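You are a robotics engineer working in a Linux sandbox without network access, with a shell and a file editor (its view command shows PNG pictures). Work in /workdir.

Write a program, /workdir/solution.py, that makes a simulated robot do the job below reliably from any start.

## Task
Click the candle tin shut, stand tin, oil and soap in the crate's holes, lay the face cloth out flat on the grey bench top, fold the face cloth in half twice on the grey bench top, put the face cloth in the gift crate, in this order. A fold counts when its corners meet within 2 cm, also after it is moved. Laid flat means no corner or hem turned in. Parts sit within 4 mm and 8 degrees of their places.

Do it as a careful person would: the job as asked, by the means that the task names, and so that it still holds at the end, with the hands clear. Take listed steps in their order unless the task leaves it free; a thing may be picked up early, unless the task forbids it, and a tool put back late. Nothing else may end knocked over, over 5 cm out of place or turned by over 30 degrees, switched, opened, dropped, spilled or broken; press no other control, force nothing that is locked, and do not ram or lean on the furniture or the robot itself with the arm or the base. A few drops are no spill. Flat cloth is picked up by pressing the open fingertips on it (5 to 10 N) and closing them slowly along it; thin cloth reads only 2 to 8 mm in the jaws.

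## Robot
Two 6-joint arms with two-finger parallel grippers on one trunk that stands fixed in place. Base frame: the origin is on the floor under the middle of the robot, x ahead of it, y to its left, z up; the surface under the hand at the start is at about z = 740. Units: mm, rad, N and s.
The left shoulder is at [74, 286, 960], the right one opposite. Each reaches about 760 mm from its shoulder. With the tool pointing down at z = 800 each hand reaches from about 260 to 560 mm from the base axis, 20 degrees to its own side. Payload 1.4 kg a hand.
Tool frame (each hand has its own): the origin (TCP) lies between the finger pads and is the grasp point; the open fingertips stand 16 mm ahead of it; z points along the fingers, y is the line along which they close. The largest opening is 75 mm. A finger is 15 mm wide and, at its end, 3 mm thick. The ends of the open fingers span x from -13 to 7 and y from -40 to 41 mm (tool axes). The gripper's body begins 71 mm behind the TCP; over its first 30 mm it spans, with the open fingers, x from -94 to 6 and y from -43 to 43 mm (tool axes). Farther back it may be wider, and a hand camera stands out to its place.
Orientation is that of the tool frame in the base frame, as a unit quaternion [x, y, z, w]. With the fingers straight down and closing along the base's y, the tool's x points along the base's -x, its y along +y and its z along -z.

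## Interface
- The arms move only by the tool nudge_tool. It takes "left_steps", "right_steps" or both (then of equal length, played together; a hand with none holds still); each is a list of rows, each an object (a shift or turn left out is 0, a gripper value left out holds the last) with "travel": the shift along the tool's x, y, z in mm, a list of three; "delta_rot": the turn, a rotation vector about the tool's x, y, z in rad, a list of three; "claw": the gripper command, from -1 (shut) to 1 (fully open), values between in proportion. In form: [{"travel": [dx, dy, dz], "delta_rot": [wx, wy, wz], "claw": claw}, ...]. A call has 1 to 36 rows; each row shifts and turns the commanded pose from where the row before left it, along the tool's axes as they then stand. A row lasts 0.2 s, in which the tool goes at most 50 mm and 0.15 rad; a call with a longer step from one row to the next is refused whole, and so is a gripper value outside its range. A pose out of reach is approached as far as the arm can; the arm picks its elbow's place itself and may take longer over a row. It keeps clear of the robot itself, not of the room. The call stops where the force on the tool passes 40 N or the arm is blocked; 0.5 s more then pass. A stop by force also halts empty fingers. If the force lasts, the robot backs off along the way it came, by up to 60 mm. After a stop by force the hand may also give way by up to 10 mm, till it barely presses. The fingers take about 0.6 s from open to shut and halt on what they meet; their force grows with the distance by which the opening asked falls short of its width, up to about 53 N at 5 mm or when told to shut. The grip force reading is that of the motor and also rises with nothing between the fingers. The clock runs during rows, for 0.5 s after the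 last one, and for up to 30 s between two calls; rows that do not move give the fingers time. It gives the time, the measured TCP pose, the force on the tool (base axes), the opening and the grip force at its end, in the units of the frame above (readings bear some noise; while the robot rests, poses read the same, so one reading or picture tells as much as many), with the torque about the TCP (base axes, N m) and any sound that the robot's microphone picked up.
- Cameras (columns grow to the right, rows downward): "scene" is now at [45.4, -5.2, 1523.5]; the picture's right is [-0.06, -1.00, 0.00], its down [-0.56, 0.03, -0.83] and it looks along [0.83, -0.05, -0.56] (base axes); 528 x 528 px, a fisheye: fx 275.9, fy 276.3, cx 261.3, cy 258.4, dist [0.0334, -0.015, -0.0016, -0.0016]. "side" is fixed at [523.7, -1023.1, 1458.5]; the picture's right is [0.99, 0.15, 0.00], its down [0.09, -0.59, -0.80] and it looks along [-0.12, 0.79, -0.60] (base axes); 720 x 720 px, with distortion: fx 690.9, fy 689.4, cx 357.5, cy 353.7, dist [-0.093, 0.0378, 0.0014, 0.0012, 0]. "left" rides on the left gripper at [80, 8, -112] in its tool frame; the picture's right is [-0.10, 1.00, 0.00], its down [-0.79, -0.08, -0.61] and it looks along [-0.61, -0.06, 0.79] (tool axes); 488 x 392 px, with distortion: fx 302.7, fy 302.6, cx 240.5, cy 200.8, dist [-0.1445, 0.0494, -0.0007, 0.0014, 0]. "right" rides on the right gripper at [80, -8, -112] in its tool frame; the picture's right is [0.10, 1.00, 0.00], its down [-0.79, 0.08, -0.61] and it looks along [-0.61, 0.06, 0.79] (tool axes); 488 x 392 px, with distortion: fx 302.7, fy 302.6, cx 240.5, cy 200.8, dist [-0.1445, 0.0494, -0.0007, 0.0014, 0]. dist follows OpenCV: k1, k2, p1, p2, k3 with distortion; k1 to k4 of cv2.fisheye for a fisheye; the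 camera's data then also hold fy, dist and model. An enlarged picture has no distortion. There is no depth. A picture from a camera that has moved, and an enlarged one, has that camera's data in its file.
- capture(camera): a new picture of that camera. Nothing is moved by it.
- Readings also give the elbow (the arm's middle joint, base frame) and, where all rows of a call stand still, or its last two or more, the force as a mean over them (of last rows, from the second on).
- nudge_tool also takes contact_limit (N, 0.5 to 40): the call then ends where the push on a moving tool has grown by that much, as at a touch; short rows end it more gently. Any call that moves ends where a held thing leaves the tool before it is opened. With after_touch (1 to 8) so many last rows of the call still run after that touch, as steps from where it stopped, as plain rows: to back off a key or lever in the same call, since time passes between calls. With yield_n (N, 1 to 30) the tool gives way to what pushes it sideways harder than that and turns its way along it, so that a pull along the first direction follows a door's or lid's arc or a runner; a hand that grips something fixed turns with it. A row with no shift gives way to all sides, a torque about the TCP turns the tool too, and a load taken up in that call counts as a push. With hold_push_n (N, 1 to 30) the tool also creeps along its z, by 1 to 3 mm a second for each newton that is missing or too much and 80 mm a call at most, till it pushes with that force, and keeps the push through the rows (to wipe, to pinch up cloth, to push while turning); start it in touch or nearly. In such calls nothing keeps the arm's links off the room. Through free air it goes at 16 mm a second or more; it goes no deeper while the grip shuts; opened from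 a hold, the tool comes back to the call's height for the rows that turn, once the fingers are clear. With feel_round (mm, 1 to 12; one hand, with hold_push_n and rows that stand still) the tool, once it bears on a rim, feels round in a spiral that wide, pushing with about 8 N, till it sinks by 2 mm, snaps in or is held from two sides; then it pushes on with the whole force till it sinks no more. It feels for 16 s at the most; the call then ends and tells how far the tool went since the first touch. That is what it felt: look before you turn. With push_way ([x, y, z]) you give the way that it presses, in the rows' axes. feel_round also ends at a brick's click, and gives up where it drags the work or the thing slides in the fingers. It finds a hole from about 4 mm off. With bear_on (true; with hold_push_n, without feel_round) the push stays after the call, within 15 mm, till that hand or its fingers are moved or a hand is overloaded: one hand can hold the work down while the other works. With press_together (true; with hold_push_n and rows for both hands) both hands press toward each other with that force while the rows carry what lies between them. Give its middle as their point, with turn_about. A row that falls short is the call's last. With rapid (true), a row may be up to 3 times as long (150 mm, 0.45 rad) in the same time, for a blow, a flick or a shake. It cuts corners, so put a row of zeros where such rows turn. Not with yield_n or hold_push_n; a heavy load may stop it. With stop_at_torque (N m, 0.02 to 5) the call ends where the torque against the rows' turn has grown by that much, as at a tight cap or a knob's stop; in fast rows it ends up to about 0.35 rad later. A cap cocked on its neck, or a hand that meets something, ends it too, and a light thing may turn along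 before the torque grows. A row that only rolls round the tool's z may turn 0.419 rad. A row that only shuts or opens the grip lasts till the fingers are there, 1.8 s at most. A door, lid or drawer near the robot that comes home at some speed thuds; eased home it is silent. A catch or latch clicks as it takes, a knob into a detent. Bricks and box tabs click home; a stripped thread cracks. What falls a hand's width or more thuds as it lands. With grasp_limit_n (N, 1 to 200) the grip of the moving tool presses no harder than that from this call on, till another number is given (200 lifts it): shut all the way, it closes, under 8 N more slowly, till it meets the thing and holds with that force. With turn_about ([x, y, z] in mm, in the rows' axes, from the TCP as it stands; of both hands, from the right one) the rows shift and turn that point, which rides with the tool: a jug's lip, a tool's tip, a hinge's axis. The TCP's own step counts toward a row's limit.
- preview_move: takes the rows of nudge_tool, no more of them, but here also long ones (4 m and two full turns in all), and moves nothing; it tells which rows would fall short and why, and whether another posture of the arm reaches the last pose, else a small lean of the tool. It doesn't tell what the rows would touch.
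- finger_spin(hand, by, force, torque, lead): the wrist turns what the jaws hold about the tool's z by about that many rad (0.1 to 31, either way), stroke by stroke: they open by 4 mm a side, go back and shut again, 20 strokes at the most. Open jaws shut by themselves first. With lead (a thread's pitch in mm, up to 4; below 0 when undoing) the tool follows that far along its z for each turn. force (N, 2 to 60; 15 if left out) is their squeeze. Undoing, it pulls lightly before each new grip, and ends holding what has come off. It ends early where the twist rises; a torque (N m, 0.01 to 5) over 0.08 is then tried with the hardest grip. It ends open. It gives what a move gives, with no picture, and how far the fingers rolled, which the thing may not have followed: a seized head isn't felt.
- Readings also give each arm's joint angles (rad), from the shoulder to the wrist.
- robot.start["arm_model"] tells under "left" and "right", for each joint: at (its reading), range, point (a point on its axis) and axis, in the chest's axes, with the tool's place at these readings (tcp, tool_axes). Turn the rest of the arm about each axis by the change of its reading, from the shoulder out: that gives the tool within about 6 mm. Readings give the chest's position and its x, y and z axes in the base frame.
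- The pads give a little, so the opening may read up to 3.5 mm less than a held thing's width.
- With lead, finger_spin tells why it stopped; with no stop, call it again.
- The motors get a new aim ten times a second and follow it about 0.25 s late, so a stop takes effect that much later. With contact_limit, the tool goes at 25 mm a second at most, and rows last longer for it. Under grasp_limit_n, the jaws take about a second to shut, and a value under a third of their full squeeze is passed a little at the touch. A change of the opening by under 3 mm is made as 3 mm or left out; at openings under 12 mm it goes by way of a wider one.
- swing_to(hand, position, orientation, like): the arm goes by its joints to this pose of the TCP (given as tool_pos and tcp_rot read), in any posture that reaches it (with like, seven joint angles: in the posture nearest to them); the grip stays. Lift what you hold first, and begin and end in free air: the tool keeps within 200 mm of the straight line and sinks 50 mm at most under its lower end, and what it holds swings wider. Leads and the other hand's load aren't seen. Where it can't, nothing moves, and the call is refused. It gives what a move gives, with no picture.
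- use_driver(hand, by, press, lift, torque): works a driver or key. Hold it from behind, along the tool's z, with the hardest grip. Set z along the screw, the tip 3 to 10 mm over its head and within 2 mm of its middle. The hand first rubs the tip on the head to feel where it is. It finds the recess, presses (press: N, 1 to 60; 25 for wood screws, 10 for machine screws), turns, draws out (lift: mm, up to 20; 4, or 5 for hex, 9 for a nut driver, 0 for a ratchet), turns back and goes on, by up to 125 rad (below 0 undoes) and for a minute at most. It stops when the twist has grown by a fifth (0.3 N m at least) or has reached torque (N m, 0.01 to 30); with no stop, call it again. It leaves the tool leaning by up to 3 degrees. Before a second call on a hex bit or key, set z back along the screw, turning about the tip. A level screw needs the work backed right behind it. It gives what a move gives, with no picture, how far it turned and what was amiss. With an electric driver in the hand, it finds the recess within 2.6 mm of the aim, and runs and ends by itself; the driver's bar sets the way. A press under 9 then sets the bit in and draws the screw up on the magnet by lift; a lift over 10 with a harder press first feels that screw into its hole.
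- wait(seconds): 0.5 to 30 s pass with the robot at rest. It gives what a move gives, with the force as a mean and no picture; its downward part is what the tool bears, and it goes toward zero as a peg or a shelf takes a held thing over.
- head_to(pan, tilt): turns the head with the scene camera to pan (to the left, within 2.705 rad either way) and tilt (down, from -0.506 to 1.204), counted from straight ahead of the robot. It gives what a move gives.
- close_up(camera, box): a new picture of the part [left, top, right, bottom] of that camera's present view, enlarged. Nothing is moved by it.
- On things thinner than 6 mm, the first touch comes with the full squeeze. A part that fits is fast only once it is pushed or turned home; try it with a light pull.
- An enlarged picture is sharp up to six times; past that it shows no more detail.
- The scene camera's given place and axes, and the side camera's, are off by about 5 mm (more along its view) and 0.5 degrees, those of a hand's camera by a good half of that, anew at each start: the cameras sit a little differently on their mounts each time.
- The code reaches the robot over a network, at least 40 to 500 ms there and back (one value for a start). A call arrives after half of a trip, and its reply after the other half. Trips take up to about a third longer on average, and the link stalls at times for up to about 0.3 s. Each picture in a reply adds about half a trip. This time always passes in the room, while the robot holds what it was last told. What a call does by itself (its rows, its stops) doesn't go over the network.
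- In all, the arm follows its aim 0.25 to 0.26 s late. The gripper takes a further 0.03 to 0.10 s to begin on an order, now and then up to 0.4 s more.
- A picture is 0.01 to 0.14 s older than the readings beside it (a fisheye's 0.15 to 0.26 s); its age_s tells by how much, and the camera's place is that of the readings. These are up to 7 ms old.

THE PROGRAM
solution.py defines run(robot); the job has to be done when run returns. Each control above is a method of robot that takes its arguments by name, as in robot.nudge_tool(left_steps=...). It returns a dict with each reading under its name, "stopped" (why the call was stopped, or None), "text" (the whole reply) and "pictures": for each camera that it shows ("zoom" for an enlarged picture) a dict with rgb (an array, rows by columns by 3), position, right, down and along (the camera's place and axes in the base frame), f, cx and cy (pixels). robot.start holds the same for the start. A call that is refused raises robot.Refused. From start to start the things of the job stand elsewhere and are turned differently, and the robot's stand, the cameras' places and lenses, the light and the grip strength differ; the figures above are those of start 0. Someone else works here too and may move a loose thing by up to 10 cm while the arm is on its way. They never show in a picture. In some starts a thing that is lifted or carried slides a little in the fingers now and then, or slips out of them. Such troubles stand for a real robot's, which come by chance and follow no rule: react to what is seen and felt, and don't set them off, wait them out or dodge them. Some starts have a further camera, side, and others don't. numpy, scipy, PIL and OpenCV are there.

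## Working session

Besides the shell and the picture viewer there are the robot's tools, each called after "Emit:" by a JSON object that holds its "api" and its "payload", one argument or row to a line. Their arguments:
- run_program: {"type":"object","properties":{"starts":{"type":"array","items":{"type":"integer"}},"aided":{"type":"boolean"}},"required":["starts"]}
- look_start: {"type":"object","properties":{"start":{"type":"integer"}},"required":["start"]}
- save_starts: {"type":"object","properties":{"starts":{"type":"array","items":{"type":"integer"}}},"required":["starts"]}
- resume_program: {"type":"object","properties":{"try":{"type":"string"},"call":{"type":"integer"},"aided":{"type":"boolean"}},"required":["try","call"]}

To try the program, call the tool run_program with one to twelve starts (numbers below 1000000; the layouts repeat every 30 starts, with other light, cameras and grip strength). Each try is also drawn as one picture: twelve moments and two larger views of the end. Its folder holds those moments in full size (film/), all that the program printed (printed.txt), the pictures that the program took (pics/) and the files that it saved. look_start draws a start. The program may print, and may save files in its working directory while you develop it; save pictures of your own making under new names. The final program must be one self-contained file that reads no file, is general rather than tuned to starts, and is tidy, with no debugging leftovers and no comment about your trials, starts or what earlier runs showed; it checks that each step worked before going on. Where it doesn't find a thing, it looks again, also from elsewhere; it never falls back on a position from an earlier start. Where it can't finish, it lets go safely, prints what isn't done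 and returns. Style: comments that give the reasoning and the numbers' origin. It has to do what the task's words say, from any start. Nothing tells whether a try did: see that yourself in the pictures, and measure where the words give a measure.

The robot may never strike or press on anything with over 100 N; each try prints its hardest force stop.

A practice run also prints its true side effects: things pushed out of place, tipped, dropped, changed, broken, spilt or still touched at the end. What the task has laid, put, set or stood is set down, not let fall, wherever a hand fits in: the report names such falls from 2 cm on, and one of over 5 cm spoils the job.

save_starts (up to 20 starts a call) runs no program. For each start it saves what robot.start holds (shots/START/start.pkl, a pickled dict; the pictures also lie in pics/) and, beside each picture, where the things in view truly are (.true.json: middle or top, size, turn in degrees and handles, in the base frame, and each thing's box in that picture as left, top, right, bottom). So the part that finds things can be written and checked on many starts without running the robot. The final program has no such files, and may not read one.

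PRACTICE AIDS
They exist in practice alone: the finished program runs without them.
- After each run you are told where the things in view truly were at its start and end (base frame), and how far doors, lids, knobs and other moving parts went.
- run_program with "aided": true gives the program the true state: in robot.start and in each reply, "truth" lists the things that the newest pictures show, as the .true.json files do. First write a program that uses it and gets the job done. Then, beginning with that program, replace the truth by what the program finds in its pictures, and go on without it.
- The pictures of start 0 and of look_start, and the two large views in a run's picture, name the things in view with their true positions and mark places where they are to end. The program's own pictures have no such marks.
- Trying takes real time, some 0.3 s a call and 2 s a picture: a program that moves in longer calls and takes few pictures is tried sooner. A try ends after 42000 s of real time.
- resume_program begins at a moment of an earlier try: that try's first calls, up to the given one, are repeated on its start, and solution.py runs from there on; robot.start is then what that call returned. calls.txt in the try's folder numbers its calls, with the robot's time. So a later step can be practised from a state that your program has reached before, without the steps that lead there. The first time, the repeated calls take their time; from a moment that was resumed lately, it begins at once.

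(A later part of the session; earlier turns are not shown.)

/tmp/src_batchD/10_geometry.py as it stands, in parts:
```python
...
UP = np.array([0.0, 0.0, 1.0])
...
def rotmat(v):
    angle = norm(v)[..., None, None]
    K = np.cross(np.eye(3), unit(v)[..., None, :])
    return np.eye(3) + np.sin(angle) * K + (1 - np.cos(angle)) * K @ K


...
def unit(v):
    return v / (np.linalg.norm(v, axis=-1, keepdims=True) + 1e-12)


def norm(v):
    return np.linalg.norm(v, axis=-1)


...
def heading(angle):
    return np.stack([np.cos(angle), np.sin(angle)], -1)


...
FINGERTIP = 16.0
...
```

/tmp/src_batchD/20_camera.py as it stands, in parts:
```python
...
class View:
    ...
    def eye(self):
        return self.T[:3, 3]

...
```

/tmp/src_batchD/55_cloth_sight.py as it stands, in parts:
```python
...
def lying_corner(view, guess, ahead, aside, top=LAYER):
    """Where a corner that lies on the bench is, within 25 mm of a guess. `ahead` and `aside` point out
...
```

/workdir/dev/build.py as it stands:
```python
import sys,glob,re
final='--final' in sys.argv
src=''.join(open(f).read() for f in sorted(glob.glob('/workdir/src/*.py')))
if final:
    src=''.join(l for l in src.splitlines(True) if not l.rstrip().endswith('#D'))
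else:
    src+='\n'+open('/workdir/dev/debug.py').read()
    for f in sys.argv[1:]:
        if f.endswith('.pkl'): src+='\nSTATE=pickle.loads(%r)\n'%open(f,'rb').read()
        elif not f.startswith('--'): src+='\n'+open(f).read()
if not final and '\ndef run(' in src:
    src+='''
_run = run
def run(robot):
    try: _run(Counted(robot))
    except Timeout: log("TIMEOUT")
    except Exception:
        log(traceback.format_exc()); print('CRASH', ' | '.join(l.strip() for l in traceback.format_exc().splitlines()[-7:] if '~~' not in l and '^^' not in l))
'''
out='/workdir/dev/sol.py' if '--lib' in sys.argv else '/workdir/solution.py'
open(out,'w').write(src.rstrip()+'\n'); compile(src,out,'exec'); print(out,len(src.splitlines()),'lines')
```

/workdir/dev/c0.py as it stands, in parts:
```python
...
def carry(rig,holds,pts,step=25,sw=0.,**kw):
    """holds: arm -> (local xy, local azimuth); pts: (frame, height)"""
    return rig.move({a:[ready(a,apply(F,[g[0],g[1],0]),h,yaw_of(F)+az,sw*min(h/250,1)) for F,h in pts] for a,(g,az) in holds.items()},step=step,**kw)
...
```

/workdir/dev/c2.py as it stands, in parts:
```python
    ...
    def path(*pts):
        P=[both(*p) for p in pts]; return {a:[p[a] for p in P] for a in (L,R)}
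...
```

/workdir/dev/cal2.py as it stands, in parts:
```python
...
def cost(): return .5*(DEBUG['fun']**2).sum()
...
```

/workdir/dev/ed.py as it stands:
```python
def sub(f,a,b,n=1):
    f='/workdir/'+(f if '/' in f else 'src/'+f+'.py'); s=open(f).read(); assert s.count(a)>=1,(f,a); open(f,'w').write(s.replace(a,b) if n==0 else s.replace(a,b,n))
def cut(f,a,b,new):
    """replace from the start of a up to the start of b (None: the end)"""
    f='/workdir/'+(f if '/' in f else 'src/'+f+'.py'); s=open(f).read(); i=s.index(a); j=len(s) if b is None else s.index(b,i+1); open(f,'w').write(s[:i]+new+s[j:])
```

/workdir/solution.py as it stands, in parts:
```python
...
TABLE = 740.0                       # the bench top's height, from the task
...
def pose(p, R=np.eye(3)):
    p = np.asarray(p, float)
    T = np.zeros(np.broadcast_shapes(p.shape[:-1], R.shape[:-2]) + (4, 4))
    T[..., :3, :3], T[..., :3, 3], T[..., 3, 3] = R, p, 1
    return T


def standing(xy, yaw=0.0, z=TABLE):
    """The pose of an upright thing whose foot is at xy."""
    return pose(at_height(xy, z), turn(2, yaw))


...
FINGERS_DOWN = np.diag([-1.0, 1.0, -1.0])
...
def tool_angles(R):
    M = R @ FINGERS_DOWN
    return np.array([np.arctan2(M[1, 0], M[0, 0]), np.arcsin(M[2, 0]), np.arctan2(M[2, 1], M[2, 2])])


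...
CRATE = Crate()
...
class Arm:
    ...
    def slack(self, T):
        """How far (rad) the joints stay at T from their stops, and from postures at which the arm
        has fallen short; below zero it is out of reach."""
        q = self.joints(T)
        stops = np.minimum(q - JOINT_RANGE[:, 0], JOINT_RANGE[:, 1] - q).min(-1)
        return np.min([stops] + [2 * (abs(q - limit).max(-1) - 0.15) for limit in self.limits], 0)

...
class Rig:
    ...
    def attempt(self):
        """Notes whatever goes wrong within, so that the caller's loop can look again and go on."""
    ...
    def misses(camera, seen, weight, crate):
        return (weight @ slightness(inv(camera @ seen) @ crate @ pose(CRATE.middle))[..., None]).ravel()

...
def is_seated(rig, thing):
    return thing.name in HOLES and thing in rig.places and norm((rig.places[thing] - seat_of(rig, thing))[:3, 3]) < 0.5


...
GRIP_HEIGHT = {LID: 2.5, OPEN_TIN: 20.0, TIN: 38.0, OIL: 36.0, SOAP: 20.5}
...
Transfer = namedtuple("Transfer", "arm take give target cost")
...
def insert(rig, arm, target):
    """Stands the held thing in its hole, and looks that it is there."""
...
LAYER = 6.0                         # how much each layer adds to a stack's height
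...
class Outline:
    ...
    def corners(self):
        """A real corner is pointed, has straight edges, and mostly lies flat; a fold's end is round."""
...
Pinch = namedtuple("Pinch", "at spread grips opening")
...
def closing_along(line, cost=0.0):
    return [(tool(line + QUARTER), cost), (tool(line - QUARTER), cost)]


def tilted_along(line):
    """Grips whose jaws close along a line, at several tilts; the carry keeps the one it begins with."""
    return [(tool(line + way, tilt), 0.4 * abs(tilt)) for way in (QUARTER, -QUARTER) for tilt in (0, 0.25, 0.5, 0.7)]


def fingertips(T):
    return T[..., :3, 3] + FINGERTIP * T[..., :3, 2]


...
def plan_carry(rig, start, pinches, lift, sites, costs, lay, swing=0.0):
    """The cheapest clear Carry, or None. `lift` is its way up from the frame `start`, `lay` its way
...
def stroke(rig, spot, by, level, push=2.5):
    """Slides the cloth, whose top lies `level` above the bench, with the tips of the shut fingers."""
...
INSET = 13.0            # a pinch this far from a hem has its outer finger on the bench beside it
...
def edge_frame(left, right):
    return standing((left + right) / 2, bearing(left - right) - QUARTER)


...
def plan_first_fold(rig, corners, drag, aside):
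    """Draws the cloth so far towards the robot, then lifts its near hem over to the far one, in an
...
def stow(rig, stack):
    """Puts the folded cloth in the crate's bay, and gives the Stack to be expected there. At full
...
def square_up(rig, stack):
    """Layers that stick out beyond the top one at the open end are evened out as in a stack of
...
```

```bash
cd /workdir; cat > /tmp/e.py <<'EOF'
import sys; sys.path.insert(0,'/workdir/dev')
from ed import sub
sub('70_folding','''STOWED_DOUBT = np.array([(6.0, 7.0), (4.0, 4.5), (4.0, 4.0), (1.5, 1.5)])
SETTLING = np.array([(2, -4), (2, -5), (3, -5), (0, 0)])       # how hanging from a pinch shifts its corners
''','''STOWED_DOUBT = np.array([(4.5, 6.0), (4.7, 3.8), (3.5, 3.2), (1.5, 1.5)])
SETTLING = np.array([(8, -7), (5, -6), (6, -6), (0, 0)])       # how hanging from a pinch shifts its corners
''')
sub('70_folding','''            # The unrolled corner comes to lie about 40 mm ahead of the fingertips. It is aimed 4 mm
            # beyond the lower one, since stowing draws the inner layers back.
            misses.append(axes @ (below[arm] - fingertips(carry.tracks[arm][-1])[:2]) - (36, -aside))
''','''            # The unrolled corner comes to lie about 40 mm ahead of the fingertips. The left one is
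            # aimed 8 mm beyond, since stowing draws it back under the layer that will then be on top.
            lead = 40 - 8 * (arm.side > 0)
            misses.append(axes @ (below[arm] - fingertips(carry.tracks[arm][-1])[:2]) - (lead, -aside))
''')
sub('70_folding','''    # fingertips than it was. It is aimed 7 mm aside, since the top layer creeps out when it is stowed.
    still = corners[:2] + (-7.5, 3) @ axes
    start = standing(taken, yaw) @ pose([inset, -inside, 0])
    site = standing(still.mean(0), yaw) @ pose([-26 - inset, -7 - inside, 0])
''','''    # fingertips than it was. It is aimed 2 mm short and 8 mm aside: the top layer creeps out when it
    # is stowed, and the lower corners can only be seen where they stand out from under it.
    still = corners[:2] + (-7.5, 3) @ axes
    start = standing(taken, yaw) @ pose([inset, -inside, 0])
    site = standing(still.mean(0), yaw) @ pose([-28 - inset, -8 - inside, 0])
''')
sub('70_folding','''np.vstack([still, still.mean(0) + np.outer((0.5, -0.5), inner)])''','''np.vstack([still, still.mean(0) + np.outer((0.5, -0.5), inner)])''')
sub('70_folding','''        if chance > 0.95 or proud.max() < 8:''','''        if chance > 0.95 or proud.max() < 9:''')
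sub('70_folding','''        with rig.attempt():     # the top layer trails the aim by some 9 mm, so it just arrives
            stroke(rig, top - 30 * out - 44 * aside, (to_wall + 6) * out, stack.floor - TABLE + 4.5 * LAYER, 3.5)
            stack = stack._replace(corners=stack.corners + np.outer(to_wall - 5 - np.maximum(proud - 3, 0), out),
''','''        # The top layer trails the aim, and stops some 7 mm short of the wall; pushed on, it would curl up.
        with rig.attempt():
            stroke(rig, top - 30 * out - 44 * aside, (to_wall + 3) * out, stack.floor - TABLE + 4.5 * LAYER, 3.5)
            stack = stack._replace(corners=stack.corners + np.outer(to_wall - 7 - np.maximum(proud - 7, 0), out),
''')
sub('80_job','''(0.65, 0.6, 0.55, 0.5, 0.45, 0.4, 0.3, 0.2, 0.1)''','''(0.85, 0.8, 0.75, 0.65, 0.55, 0.45, 0.35, 0.2, 0.1)''')
sub('80_job','''            if chance > wanted and square_up(rig, stow(rig, stack)) > wanted - 0.2:''','''            if chance > 0.55 * wanted and square_up(rig, stow(rig, stack)) > wanted:''')
EOF
python3 /tmp/e.py; cat dev/names.py; python3 dev/build.py --final; awk '{print length}' solution.py | sort -n | awk '{c[int($1/5)*5]++} END {for (k in c) if (k+0>=110) print k, c[k]}' | sort -n; grep -n -i -E "log\(|#D|debug|trial|layout|batch|earlier|truth|open\(|pickle" solution.py; head -40 solution.py
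```

```text
import sys,dis,builtins,types,importlib.util
p=sys.argv[1] if len(sys.argv)>1 else 'solution.py'
src=open(p).read(); code=compile(src,p,'exec'); ns={'__name__':'x'}; exec(code,ns)
used=set(); attrs=set(); stored=set()
def walk(c):
    for i in dis.get_instructions(c):
        if i.opname in('LOAD_GLOBAL','LOAD_NAME'):
            used.add(i.argval)
            if i.argval not in ns and not hasattr(builtins,i.argval) and i.opname=='LOAD_GLOBAL': print('undefined',i.argval,c.co_name)
        if i.opname in('LOAD_ATTR','LOAD_METHOD'): attrs.add(i.argval)
    for k in c.co_consts:
        if isinstance(k,types.CodeType): walk(k)
walk(code)
print('unused globals',[k for k in ns if k not in used and not k.startswith('__')])
for k,v in ns.items():
    if isinstance(v,type) and v.__module__=='x':
        u=[a for a in vars(v) if not a.startswith('_') and a not in attrs]
        if u: print('unused in',k,u)
print('long lines',sum(len(l)>120 for l in src.split('\n')),'lines',src.count('\n'))
/workdir/solution.py 2888 lines
110 50
115 46
120 15
125 7
130 3
482:        r, g, b = np.moveaxis(np.log(smooth + 8), -1, 0)
580:    middle, light = apply(T, points.mean(0)), cv2.GaussianBlur(np.log(view.rgb.mean(2) + 8), (0, 0), 1.2)
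956:        at, batches = {arm: arm.T for arm in self.arms}, []
965:            batches.append({arm: self.timed(arm, q, 0, step)})
966:        return batches
980:        batches = self.together(goals, width, step) if len(goals) == 2 else None
982:            batches = batches or self.in_turn(legs, width, step)
983:        if not batches:
985:        for tracks in batches:
1031:    grey = np.exp(-0.5 * (np.log(light) / 0.25) ** 2 - 0.5 * (strength / 0.12) ** 2)
1929:        shade = np.log(self.view.tones[2] + 0.05)
2016:    shade, corner, steps = np.log(view.rgb[..., 0] + 8), np.array(envelope, float), np.arange(-40, 14, 0.25)
2234:    def press_open(self):
2707:    carry.run().press_open()
from collections import namedtuple
from contextlib import contextmanager, suppress
from functools import cached_property, lru_cache
from itertools import permutations, product

import cv2
import numpy as np
from numpy.linalg import inv
from scipy.ndimage import gaussian_filter1d
from scipy.optimize import least_squares
from scipy.spatial.transform import Rotation

# Units are mm, rad and N. Poses are 4 x 4 matrices in the base frame.
TABLE = 740.0                       # the bench top's height, from the task
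UP = np.array([0.0, 0.0, 1.0])


class Trouble(Exception):
    """A step that did not work; the caller may look again and retry."""


class NoWay(Trouble):
    """A step for which no move could be planned."""


# ---------------------------------------------------------------- geometry

def turn(axis, angle):
    """Rotation matrices about x (0), y (1) or z (2), for any array of angles."""
    angle = np.asarray(angle, float)
    i, j = (axis + 1) % 3, (axis + 2) % 3
    R = np.zeros(angle.shape + (3, 3))
    R[..., axis, axis] = 1
    R[..., i, i] = R[..., j, j] = np.cos(angle)
    R[..., j, i] = np.sin(angle)
    R[..., i, j] = -np.sin(angle)
    return R


def pose(p, R=np.eye(3)):
```

```bash
cd /workdir; sed -n '1,175p' src/60_cloth_moves.py | grep -v '#D$'; sed -n '/def run/,/def press_open/p' src/60_cloth_moves.py | tail -n +1 | grep -v '#D$' | tail -62
```

```text
# ------------------------------------------------------ carrying the cloth
# Most work on the cloth is one kind of move: pinch it, lift it, and draw it down onto a site.
# The pinches ride in a frame whose x points from them to the cloth's body.

# Its place in that frame, at the start and once the cloth hangs, the hand's possible orientations
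# in it (each with a cost), and the opening to begin with: 30 mm gathers one layer, 60 mm all.
Pinch = namedtuple("Pinch", "at spread grips opening")
Hold = namedtuple("Hold", "pinch R")
HOVER = 75.0
WALL_ROOM = 33.0                    # at a carry's end, for correcting the aim and letting go
GRIPPED = 1.2                       # empty jaws read under 1 mm, cloth 2 mm or more
QUARTER = np.pi / 2


def closing_along(line, cost=0.0):
    return [(tool(line + QUARTER), cost), (tool(line - QUARTER), cost)]


def tilted_along(line):
    """Grips whose jaws close along a line, at several tilts; the carry keeps the one it begins with."""
    return [(tool(line + way, tilt), 0.4 * abs(tilt)) for way in (QUARTER, -QUARTER) for tilt in (0, 0.25, 0.5, 0.7)]


def fingertips(T):
    return T[..., :3, 3] + FINGERTIP * T[..., :3, 2]


def reaching(arm, tips, R, free=1.0, swing=0.0, step=0.04):
    """Poses with the fingertips at `tips`, swung outward from the orientation R as the reach needs
    (else by `swing`), and their cost, which is infinite out of reach. Unless `free`, the jaws stay
    level, and the arm keeps 20 mm of its stretch in hand, so that it can push."""
    hinge, jaws = at_height(heading(bearing(tips - arm_base(arm.side)) - np.pi / 2), 0), R[..., 1]
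    level = jaws * (jaws * hinge).sum(-1, keepdims=True)
    swings = np.arange(-0.32, 1.3, step)
    R = rotmat(unit(level + np.asarray(free)[..., None] * (hinge - level))[..., None, :] * swings[:, None]) @ R[..., None, :, :]
    T = pose(tips[..., None, :] - FINGERTIP * R[..., 2] + 6 * abs(R[..., 2:, 0]) * UP, R)      # the tip is 12 mm wide
    lowest = apply(T, [(100, 0, -105), (-94, 45, -56), (-94, -45, -56)])[..., 2].min(-1)     # camera and body
    bent = arm.joints(T)[..., 2] > 0.8 - 0.22 * np.asarray(free)[..., None]
    cost = abs(swings - np.asarray(swing)[..., None])
    cost = np.where((arm.slack(T) > 0.1) & bent & (lowest > TABLE + 18), cost, np.inf)
    return np.take_along_axis(T, cost.argmin(-1)[..., None, None, None], -3)[..., 0, :, :], cost.min(-1)


def stations(frame, rows):
    """Poses in a frame, from rows of x and height, and perhaps yaw and y."""
    x, height, yaw, y = np.array([tuple(row) + (0, 0)[:4 - len(row)] for row in rows], float).T
    return frame[..., None, :, :] @ pose(np.c_[x, y, height], turn(2, yaw))


def course(start, lift, site, lay):
    """Frames in small steps up from the start and down onto the site, and how many lead up to over the site."""
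    keys = np.concatenate([stations(start, lift), stations(site, lay)])
    pieces = [between(A, B, int(rows_needed(A, B, 22)) + 1) for A, B in zip(keys, keys[1:])]
    return np.concatenate(pieces), sum(map(len, pieces[:len(lift)]))


def holding(arm, frames, at, R, free=1.0, swing=0.0, step=0.04):
    """The poses and costs of a hand that rides in the frames."""
    tips = (frames @ np.concatenate([at_height(at, 0), np.ones(np.shape(at)[:-1] + (1,))], -1)[..., None])[..., :3, 0]
    swing = swing * np.minimum((tips[..., 2] - TABLE) / 250, 1)
    return reaching(arm, tips, frames[..., :3, :3] @ R, free, swing, step)


def downward(arms):
    """Straight down in the tools' axes, as a way to push. Two hands share one."""
    return unit(-sum(arm.T[2, :3] for arm in arms)).tolist()


def closing(arms):
    """Gripper commands that shut the fingers slowly, by 5 mm a row."""
    return [claw_for(w) for w in np.r_[np.arange(max(arm.opening for arm in arms) - 5, 8, -5), 0]]


def free_sites(rig, footprint, run, around, clearance=22, but=(), avoid=()):
    """Frames, many with the middle of `footprint` near the point `around`, in which that lies on the
    bench, clear of its edges, of the things and of the robot's shoulder plate, which would hide it,
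    and of the solids to `avoid`. `run` are points that the hanging cloth passes."""
    rng, n = np.random.default_rng(2), 24000
    middles = around + rng.normal(0, 1, (n, 2)) * rng.uniform(40, 240, (n, 1))
    sites = standing(middles, rng.uniform(-np.pi, np.pi, n)) @ pose(at_height(-np.mean(footprint, 0), 0))
    sites = sites[np.min([norm(sites[:, :2, 3] - arm_base(side)[:2]) for side in (1, -1)], 0) < 720]
    for points, edge in ((footprint, 14), (run, -25)):
        sites = sites[(BENCH - abs(apply(inv(rig.bench) @ sites, at_height(points, 0))[..., :2])).min((1, 2)) > edge]
    for points, plate, solids in ((footprint, 45, rig.things(but) + list(avoid)), (run, 25, rig.things(but))):
        spots = apply(sites, at_height(np.vstack([points, along_loop(np.array(points, float), 30)[0]]), 10))
        sites = sites[((distance(spots + 120 * UP, OWN_BODY) > plate)
                       & (distance(spots, [rig.wall()]) > 22) & (distance(spots, solids) > clearance)).all(-1)]
    return sites[:2500]


class Carry:
    """A planned move of the cloth: which hand holds where, and the poses that it goes through."""

    def __init__(self, rig, holds, start, lift, site, lay, swing=0.0):
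        self.rig, self.holds, self.start, self.site = rig, holds, start, site
        self.frames, self.top = course(start, [(0, 8)] + lift, site, lay)
        progress = np.clip(np.arange(len(self.frames)) / self.top, 0, 1)[:, None]
        free = np.maximum.accumulate(np.clip((self.frames[:, 2, 3] - TABLE - 15) / 60, 0, 1))
        self.tracks, self.down, self.feasible = {}, {}, True
        for arm, (pinch, R) in holds.items():
            at = pinch.at + progress ** 3 * np.subtract(pinch.spread, pinch.at)
            self.tracks[arm], cost = holding(arm, self.frames, at, R, free, swing)
            # Hands that lean towards each other come in from their own sides.
            at = pinch.at - np.outer([40, 15, 0], R[:2, 2])
            self.down[arm], reach = holding(arm, stations(start, [(0, HOVER), (0, 35), (0, 0)]), at, R,
                                            np.array([1, 0.3, 0]))
            self.feasible &= np.isfinite(cost.sum() + reach.sum())

    def clear(self):
        """Whether the arms get there, and keep clear of everything but the bench and the crate's floor."""
        rig = self.rig
        solids = [s for s in rig.things() if s[-1] > TABLE + CRATE.FLOOR + 1] + [rig.wall()]
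        ways = {arm: np.concatenate([self.down[arm], self.tracks[arm][::2], self.tracks[arm][-1:]]) for arm in self.holds}
        for arm, way in ways.items():
            other = rig.other(arm)
            beside = ways.get(other, np.broadcast_to(other.rest, way.shape))
            if rig.room(arm, way, self.holds[arm].pinch.opening, beside, solids).min() < 7:
                return False
            if gap(arm.body(way[-1]), [rig.wall()]) < WALL_ROOM:
                return False
        return all(rig.route(arm, arm.rest, way[0], self.holds[arm].pinch.opening, rig.other(arm).rest) is not None
                   for arm, way in ways.items())

    def gather(self, arms, settle, push):
        """Presses the open fingertips on the cloth and closes them along it, as the task says."""
        for _ in range(4):          # cloth that slips under a fingertip may end the call early
            reply = self.rig.still(arms, [None] * settle + closing(arms), push_way=downward(arms), hold_push_n=push)
            if max(norm(fingertips(arm.T) - fingertips(self.down[arm][2])) for arm in arms) > 32:
                raise Trouble("the fingertips slid off their spot on the cloth")
            if not reply["stopped"]:
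                return
            settle = 0

    def pinch(self):
        """Hands that push the same way pinch together. A miss is tried again, a little wider and firmer."""
        rig, arms = self.rig, list(self.holds)
        for attempt in range(3):
            opening = min(self.holds[arms[0]].pinch.opening + 5 * attempt, WIDE_OPEN)
            rig.move({arm: [self.down[arm][1], shifted(self.down[arm][2], UP * (5 + opening / 7))] for arm in arms},
                     16, opening)
            settle, push = (5, 8) if opening < 50 else (8, 9)
            alike = norm(arms[0].T[2, :3] - arms[-1].T[2, :3]) < 0.35
            for group in [arms] if alike else [[arm] for arm in arms]:
                self.gather(group, settle, push + attempt)
            arms = [arm for arm in arms if arm.opening < GRIPPED]
            if not arms:
                return
            rig.move({arm: shifted(arm.T, UP * 15) for arm in arms}, 10)
        raise Trouble("the cloth could not be pinched")

    def follow(self, first, last):
        """Goes along a part of the tracks; after a stop, on from the nearest pose. Cloth that one
        hand loses early is put back, so that it keeps its shape."""
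        for _ in range(4):
            stopped = self.rig.move({arm: track[first:last] for arm, track in self.tracks.items()}, 30)
            first += np.argmin(sum(norm(track[first:last, :3, 3] - arm.T[:3, 3]) for arm, track in self.tracks.items()))
            lost = [arm.opening < GRIPPED for arm in self.holds]
            if any(lost) and first < self.top:
                self.rig.move({arm: track[first::-1] for arm, track in self.tracks.items()}, 30)
            if all(lost) or any(lost) and first < self.top:
                raise Trouble("the cloth slipped out")
            if not stopped:
                return
        raise Trouble("the cloth could not be carried on")

    def let_go(self, drift=(0, 0, 0), opening=36.0):
        """Opens the fingers while they drift on, apart and up, which draws out what the pinches had gathered."""
        rig, tracks = self.rig, {}
        for arm in self.holds:
            self.follow(self.top if aim else 5, None)
        except Trouble:
            self.let_go()
            raise
        return self


def plan_carry(rig, start, pinches, lift, sites, costs, lay, swing=0.0):
    """The cheapest clear Carry, or None. `lift` is its way up from the frame `start`, `lay` its way
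    down onto one of the sites, each of which has a cost of its own."""
    near, far = stations(start, [(0, 0), lift[-1]]), stations(sites, [lay[0], lay[-1]])
    plans = []
    for arms in permutations(rig.arms, len(pinches)):
        choices = []
        for arm, pinch in zip(arms, pinches):
            options = []
            for R, penalty in pinch.grips:
                first = holding(arm, near, pinch.at, R, np.array([0, 1]), swing)[1]
                if np.isfinite(first.sum()):
                    last = holding(arm, far, pinch.spread, R, 1.0, swing, 0.16)[1]
                    options.append((Hold(pinch, R), penalty + first[0] + last @ (0.3, 1)))
            choices.append(options)
        for chosen in product(*choices):
            total = costs + sum(cost for _, cost in chosen)
            if len(arms) == 2:      # the left hand stays on the left, or nearly
                left = np.sign(arms[0].side * pinches[0].at[1])
                across = np.minimum(left * sites[:, 1, 1], left * start[1, 1])
                total = total + np.where(across < -0.35, np.inf, np.maximum(-across, 0))
            best = np.argsort(total)[:np.isfinite(total).sum()]
            plans += [(total[i], dict(zip(arms, [hold for hold, _ in chosen])), sites[i])
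                      for i in best[[k * k for k in range(10) if k * k < len(best)]]]
    for total, holds, site in sorted(plans, key=lambda plan: plan[0])[:60]:
        carry = Carry(rig, holds, start, lift, site, lay, swing)
        if carry.feasible and carry.clear():
            carry.cost = total
            return carry


def cheapest(plans):
    return min(filter(None, plans), key=lambda carry: carry.cost, default=None)


def stroke(rig, spot, by, level, push=2.5):
    """Slides the cloth, whose top lies `level` above the bench, with the tips of the shut fingers."""
    tips = at_height([spot, spot, spot + by, spot + by], TABLE + level + np.array([55, 3, 3, 55]))
    solids, plans = rig.things() + [rig.wall()], []
    for arm, off, tilt in product(rig.arms, np.arange(-1.5, 1.6, 0.3), (0, 0.2, 0.4, 0.55, 0.7)):
        way, cost = reaching(arm, tips, tool(bearing(tips[0] - arm_base(arm.side)) + off, tilt), np.array([1, 0, 0, 1]))
        if np.isfinite(cost.sum()) and cost[1:3].max() < 0.03:
            room = rig.room(arm, way, 0.0, rig.other(arm).rest, solids).min()
            if room > 2:
                plans.append((tilt + abs(off) / 20 - min(room, 10) / 30, arm, way))
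    if not plans:
        raise Trouble("no hand can stroke the cloth there")
    _, arm, way = min(plans, key=lambda plan: plan[0])
    rig.travel({arm: way[0], rig.other(arm): rig.other(arm).rest}, 0.0)
    rig.move({arm: way[1]}, 16)
    push_down(rig, arm, push, 7)
    end = shifted(arm.T, at_height(by, 0))
    rig.play({arm: np.concatenate([between(arm.T, end, int(norm(by) / 4) + 2), [end]])},
             hold_push_n=push, push_way=downward([arm]))
    rig.move({arm: [shifted(arm.T, UP * 15), way[3]]}, 15)
```

```bash
cd /workdir; python3 dev/names.py; for f in src/*.py; do awk -v f=$(basename $f .py) 'length>120 && !/#D$/ {print f":"NR": "$0}' $f; done; head -5 src/10_geometry.py; cat dev/ed.py
```

```text
unused globals ['tool_angles', 'run']
unused in Hold ['R']
long lines 20 lines 2888
10_geometry:261: HAND_BULK = np.array([(-22, 0, -26, 68), (-34, 0, -67, 86), (-67, 0, -71, 82), (-46, 0, -169, 63), (88, 8, -134, 31)], float)
20_camera:166:     window, shown = [cv2.warpAffine(image.astype(np.float32), np.c_[np.eye(2), reach - low], tuple(high - low + 2 * reach))
40_survey:155:         rests = [{arm: [sight for sight in sights[arm] if sight is not odd] for arm in sights} for odd in sum(sights.values(), [])]
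45_finding:84:         tcp = at_height(arm_base(arm.side)[:2] + rng.uniform(180, 520, (n, 1)) * heading(way), TABLE + rng.uniform(150, 280, n))
50_placing:21:     return pose(UP * (GRIP_HEIGHT[thing] + 6 * (1 - edge) * abs(R[..., 2:, 0])) - FINGERTIP * R[..., 2] - 6 * edge * R[..., 0], R)
50_placing:53:         cost[within] = np.where(room > 1.5, np.maximum(10 - room, 0) / 20 + 1.5 * np.maximum(0.3 - slack[within], 0), np.inf)
50_placing:71:             plans.append(Transfer(arm, takes[k, np.argmin(taking[k])], gives[k, np.argmin(giving[k])], target, total[k]))
50_placing:87:         plans += [Transfer(arm, grip, grip, T, cost) for T, cost in zip(laid, tilt + first + np.repeat(costs, 2) + last)]
50_placing:244:     gaps = {other: norm((T - place)[:2, 3]) for other, T in rig.places.items() if other is not CRATE and not is_seated(rig, other)}
50_placing:266:         way = np.array([pose(target[:3, 3] + reach * low + out * sweep + (mouth + up) * UP, rotmat(lean * np.cross(UP, low)))
55_cloth_sight:50:         foot, top = [cv2.fillPoly(np.zeros(shape, np.uint8), [np.int32((cast - low) * 16)], 1, shift=3) for cast in casts]
55_cloth_sight:104:             merit = norm(point - self.centre) / 60 - blunt / 3 - wavy / 2 - min(rough / 0.03, 1) - 4 * max(angle - 1.7, 0)
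60_cloth_moves:37:     R = rotmat(unit(level + np.asarray(free)[..., None] * (hinge - level))[..., None, :] * swings[:, None]) @ R[..., None, :, :]
60_cloth_moves:115:         ways = {arm: np.concatenate([self.down[arm], self.tracks[arm][::2], self.tracks[arm][-1:]]) for arm in self.holds}
65_laying:27:         options.append([holding(arm, frames, left * (0, 132 * arm.side), R, 1.0, 0.6, 0.16) for R, _ in closing_along(0)])
65_laying:112:         lay = [(420, 410, yaw), (420, 350, yaw), (330, 220, yaw), (220, 110, 0.9 * yaw), (100, 35, 0.7 * yaw), (0, 8, 0.5 * yaw)]
70_folding:39:                       (edge_frame(d, c) @ pose([-60 - drag, aside, 0]))[None], np.zeros(1), [(-62, 74), (-22, 43), (0, 18)])
70_folding:52:     carry, drag = next(((carry, drag) for drag in drags for carry in [plan_first_fold(rig, corners, drag, aside)] if carry),
70_folding:106:                        [(0.1 * span, 30), (0.28 * span, 0.29 * span), (0.5 * span, 0.4 * span)], site[None], np.zeros(1),
70_folding:140:     envelope = lying_corner(view, rim[np.argmax(rim @ out - 0.5 * np.maximum(norm(rim - guess) - 30, 0))], *stack.axes, height)
from collections import namedtuple
from contextlib import contextmanager, suppress
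from functools import cached_property, lru_cache
from itertools import permutations, product

def sub(f,a,b,n=1):
    f='/workdir/'+(f if '/' in f else 'src/'+f+'.py'); s=open(f).read(); assert s.count(a)>=1,(f,a); open(f,'w').write(s.replace(a,b) if n==0 else s.replace(a,b,n))
def cut(f,a,b,new):
    """replace from the start of a up to the start of b (None: the end)"""
    f='/workdir/'+(f if '/' in f else 'src/'+f+'.py'); s=open(f).read(); i=s.index(a); j=len(s) if b is None else s.index(b,i+1); open(f,'w').write(s[:i]+new+s[j:])
```

```bash
cd /workdir; sed -n 165,168p src/20_camera.py; sed -n 153,158p src/40_survey.py; sed -n 48,51p src/55_cloth_sight.py; sed -n 103,106p src/55_cloth_sight.py; grep -n -B2 -A6 "^def tool_angles" src/10_geometry.py; cp solution.py /tmp/before_wrap.py; cat > /tmp/e.py <<'EOF'
import sys; sys.path.insert(0,'/workdir/dev')
from ed import sub
sub('10_geometry','''(-67, 0, -71, 82), (-46, 0, -169, 63), (88''','''(-67, 0, -71, 82),
                      (-46, 0, -169, 63), (88''')
sub('20_camera','''    window, shown = [cv2.warpAffine(image.astype(np.float32), np.c_[np.eye(2), reach - low], tuple(high - low + 2 * reach))
                     for image in (evidence, ~view.veiled)]
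''','''    crop, size = np.c_[np.eye(2), reach - low], tuple(high - low + 2 * reach)
    window, shown = [cv2.warpAffine(image.astype(np.float32), crop, size) for image in (evidence, ~view.veiled)]
''')
sub('40_survey','''for arm in sights} for odd in sum(''','''for arm in sights}
                 for odd in sum(''')
sub('45_finding','''* heading(way), TABLE + rng.uniform(150, 280, n))''','''* heading(way),
                        TABLE + rng.uniform(150, 280, n))''')
sub('50_placing','''    return pose(UP * (GRIP_HEIGHT[thing] + 6 * (1 - edge) * abs(R[..., 2:, 0])) - FINGERTIP * R[..., 2] - 6 * edge * R[..., 0], R)
''','''    height = GRIP_HEIGHT[thing] + 6 * (1 - edge) * abs(R[..., 2:, 0])
    return pose(height * UP - FINGERTIP * R[..., 2] - 6 * edge * R[..., 0], R)
''')
sub('50_placing','''        cost[within] = np.where(room > 1.5, np.maximum(10 - room, 0) / 20 + 1.5 * np.maximum(0.3 - slack[within], 0), np.inf)
''','''        tightness = np.maximum(10 - room, 0) / 20 + 1.5 * np.maximum(0.3 - slack[within], 0)
        cost[within] = np.where(room > 1.5, tightness, np.inf)
''')
sub('50_placing','''takes[k, np.argmin(taking[k])], gives[k, np.argmin(giving[k])]''','''takes[k, taking[k].argmin()], gives[k, giving[k].argmin()]''')
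sub('50_placing','''        plans += [Transfer(arm, grip, grip, T, cost) for T, cost in zip(laid, tilt + first + np.repeat(costs, 2) + last)]
''','''        totals = tilt + first + np.repeat(costs, 2) + last
        plans += [Transfer(arm, grip, grip, T, total) for T, total in zip(laid, totals)]
''')
sub('50_placing','''in rig.places.items() if other is not CRATE and not is_seated(rig, other)}''','''in rig.places.items()
            if other is not CRATE and not is_seated(rig, other)}''')
sub('50_placing','''(mouth + up) * UP, rotmat(lean * np.cross(UP, low)))''','''(mouth + up) * UP,
                             rotmat(lean * np.cross(UP, low)))''')
sub('55_cloth_sight',''', 1, shift=3) for cast in casts]''',''', 1, shift=3)
                     for cast in casts]''')
sub('55_cloth_sight',''' - min(rough / 0.03, 1) - 4 * max(angle - 1.7, 0)''',''' - min(rough / 0.03, 1)
            merit -= 4 * max(angle - 1.7, 0)''')
sub('60_cloth_moves','''    R = rotmat(unit(level + np.asarray(free)[..., None] * (hinge - level))[..., None, :] * swings[:, None]) @ R[..., None, :, :]
''','''    axis = unit(level + np.asarray(free)[..., None] * (hinge - level))
    R = rotmat(axis[..., None, :] * swings[:, None]) @ R[..., None, :, :]
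''')
sub('60_cloth_moves','''np.concatenate([self.down[arm], self.tracks[arm][::2], self.tracks[arm][-1:]]) for arm in self.holds}''','''np.concatenate([self.down[arm], track[::2], track[-1:]]) for arm, track in self.tracks.items()}''')
sub('65_laying','''R, 1.0, 0.6, 0.16) for R, _ in closing_along(0)])''','''R, 1.0, 0.6, 0.16)
                        for R, _ in closing_along(0)])''')
sub('65_laying','''(330, 220, yaw), (220, 110''','''(330, 220, yaw),
               (220, 110''')
sub('70_folding','''    return plan_carry(rig, edge_frame(a, b) @ pose([INSET, 0, 0]), pinches, lift,
                      (edge_frame(d, c) @ pose([-60 - drag, aside, 0]))[None], np.zeros(1), [(-62, 74), (-22, 43), (0, 18)])
''','''    start, site = edge_frame(a, b) @ pose([INSET, 0, 0]), edge_frame(d, c) @ pose([-60 - drag, aside, 0])
    return plan_carry(rig, start, pinches, lift, site[None], np.zeros(1), [(-62, 74), (-22, 43), (0, 18)])
''')
sub('70_folding','''    drags = [drag for drag in np.arange(min(room, 130), 25, -25)] + [0]
    carry, drag = next(((carry, drag) for drag in drags for carry in [plan_first_fold(rig, corners, drag, aside)] if carry),
                       (None, 0))
    if carry is None:
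''','''    for drag in [*np.arange(min(room, 130), 25, -25), 0]:
        if carry := plan_first_fold(rig, corners, drag, aside):
            break
    else:
''')
sub('70_folding','''    carry = plan_carry(rig, start, [Pinch((0, 0), (0, 0), tilted_along(0), 48.0)],
                       [(0.1 * span, 30), (0.28 * span, 0.29 * span), (0.5 * span, 0.4 * span)], site[None], np.zeros(1),
                       [(-0.28 * span, 0.29 * span + 15), (-0.1 * span, 55), (0, 30)])
''','''    lift = [(0.1 * span, 30), (0.28 * span, 0.29 * span), (0.5 * span, 0.4 * span)]
    lay = [(-0.28 * span, 0.29 * span + 15), (-0.1 * span, 55), (0, 30)]
    carry = plan_carry(rig, start, [Pinch((0, 0), (0, 0), tilted_along(0), 48.0)], lift, site[None], np.zeros(1), lay)
''')
sub('70_folding','''    envelope = lying_corner(view, rim[np.argmax(rim @ out - 0.5 * np.maximum(norm(rim - guess) - 30, 0))], *stack.axes, height)
''','''    outermost = rim[np.argmax(rim @ out - 0.5 * np.maximum(norm(rim - guess) - 30, 0))]
    envelope = lying_corner(view, outermost, *stack.axes, height)
''')
sub('10_geometry','''from collections import namedtuple
''','''"""Packs the gift crate: shuts the candle tin, stands tin, oil and soap in their holes, lays the face
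cloth flat, folds it twice and puts it in the crate.

The arms are soft and read some millimetres and degrees off. So the cameras first calibrate them on
the crate, and every fine move is aimed with the picture of the hand that makes it. Each step ends
with a look, and is done again if it did not work. The parts below build on each other: geometry,
things, cameras, robot, survey, moving the small things, sliding the crate, the cloth, and the job.
"""
from collections import namedtuple
''')
EOF
python3 /tmp/e.py; grep -n "^# ---" src/*.py | cut -c1-120; sed -n '/^def survey/,$p' src/40_survey.py
```

```text
    inside = painted([o - low for o in outlines], tuple((high - low)[::-1]))
    window, shown = [cv2.warpAffine(image.astype(np.float32), np.c_[np.eye(2), reach - low], tuple(high - low + 2 * reach))
                     for image in (evidence, ~view.veiled)]
    area = max((inside * shown[reach:-reach, reach:-reach]).sum(), 0.3 * inside.sum(), 1)
        rig.park(arm)
    if misfit > 0.55:       # twice the usual: one of the sights is false
        rests = [{arm: [sight for sight in sights[arm] if sight is not odd] for arm in sights} for odd in sum(sights.values(), [])]
        misfit = adjust(rig, head_sight, min(rests, key=lambda rest: adjust(rig, head_sight, rest)))
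    DEBUG["sights"] = (head_sight, [sights[a] for a in rig.arms], rig.head_picture, [a.given_mount for a in rig.arms])  #D
    before = rig.places[CRATE]
        low = casts[0].min(0) - 5
        shape = np.ceil(np.minimum(casts[0].max(0) + 5 - low, 1000) * 2).astype(int)[::-1]
        foot, top = [cv2.fillPoly(np.zeros(shape, np.uint8), [np.int32((cast - low) * 16)], 1, shift=3) for cast in casts]
        rim = border(foot & top) / 2 + low
            rough = self.roughness(point + 30 * unit(first + second), 28)
            merit = norm(point - self.centre) / 60 - blunt / 3 - wavy / 2 - min(rough / 0.03, 1) - 4 * max(angle - 1.7, 0)
            found.append(Corner(point + 1.5 * unit(apex - point), first, second, angle, merit, i))
            DEBUG.setdefault("feat", {})[i] = (blunt, wavy, rough)  #D
121-
122-
123:def tool_angles(R):
124-    M = R @ FINGERS_DOWN
125-    return np.array([np.arctan2(M[1, 0], M[0, 0]), np.arcsin(M[2, 0]), np.arctan2(M[2, 1], M[2, 2])])
126-
127-
128-# -------------------------------------------------------------- kinematics
129-# Link sizes and joint ranges are those of robot.start["arm_model"], taken at the posture with the
src/10_geometry.py:34:# ---------------------------------------------------------------- geometry
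src/10_geometry.py:136:# -------------------------------------------------------------- kinematics
src/10_geometry.py:182:# ------------------------------------------------------------------ shapes
src/15_things.py:3:# ------------------------------------------------------------------ things
src/20_camera.py:3:# ----------------------------------------------------------------- cameras
src/20_camera.py:156:# ------------------------------------------------- finding things in a view
src/30_robot.py:3:# --------------------------------------------------------------- the robot
src/40_survey.py:3:# ------------------------------------------------- the room and calibration
src/45_finding.py:3:# ------------------------------------------------- finding the small things
src/50_placing.py:3:# -------------------------------------------------- moving the small things
src/52_crate.py:3:# ------------------------------------------------------- sliding the crate
src/55_cloth_sight.py:3:# -------------------------------------------------------- seeing the cloth
src/60_cloth_moves.py:3:# ------------------------------------------------------ carrying the cloth
src/65_laying.py:3:# ---------------------------------------------------- laying the cloth flat
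src/70_folding.py:3:# -------------------------------------------------------- folding the cloth
src/80_job.py:3:# ------------------------------------------------------------------ the job
def survey(rig):
    for arm in rig.arms:
        rig.swing(arm, arm.rest)
    rig.note(rig.robot.head_to(pan=HEAD_PAN, tilt=HEAD_TILT))
    for _ in range(3):
        with rig.attempt():
            rig.bench = find_bench(rig.overview())
            calibrate(rig)
            rig.bench = find_bench(rig.overview())
            return
        rig.park()
    raise rig.trouble
```

```bash
cd /workdir; python3 - <<'EOF'
import sys; sys.path.insert(0,'/workdir/dev')
from ed import sub
t='''def tool_angles(R):
    M = R @ FINGERS_DOWN
    return np.array([np.arctan2(M[1, 0], M[0, 0]), np.arcsin(M[2, 0]), np.arctan2(M[2, 1], M[2, 2])])
'''
sub('10_geometry',t+'\n\n','')
open('dev/debug.py','a').write(t)
EOF
python3 dev/build.py --lib; python3 dev/f5.py "[0,8,19]" | cut -c1-250; python3 dev/build.py --final; python3 dev/names.py; diff /tmp/before_wrap.py solution.py | grep -c '^>'; cp -r src /tmp/src_batchE; cp solution.py /tmp/final_E.py
```

```text
/workdir/dev/sol.py 3100 lines
0 SLIDE r [-131, -16] -1 | max tilt 24 | room 1.1 | flat [482, 77] -2 1.1 | f1 drag 105 l90/0 r90/0 0.00 | f2 l90/14 0.10 | st r90/14 0.11 | sq 27 r-0 | back r [131, 16] 1 | fetch r0/29 0.46 7 s
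8 max tilt 31 | room inf | SLIDE r [-57, -117] -24 | flat [409, 190] 16 2.4 | f1 drag 26 l-90/14 r90/0 0.47 | f2 l90/0 0.00 | st r90/40 0.34 | sq 29 r40 | back r [57, 117] 24 | fetch r-90/29 0.40 6 s
19 max tilt 53 | room inf | CLEAR | SLIDE l [-217, 222] -2 | flat [522, 173] -40 3.4 | f1 drag 65 l90/29 r90/14 0.30 | f2 l90/29 0.20 | st l90/0 0.02 | sq 27 l-0 | back l [217, -222] 2 | fetch l90/0 0.20 5 s
/workdir/solution.py 2905 lines
unused globals ['run']
unused in Hold ['R']
long lines 0 lines 2905
49
```

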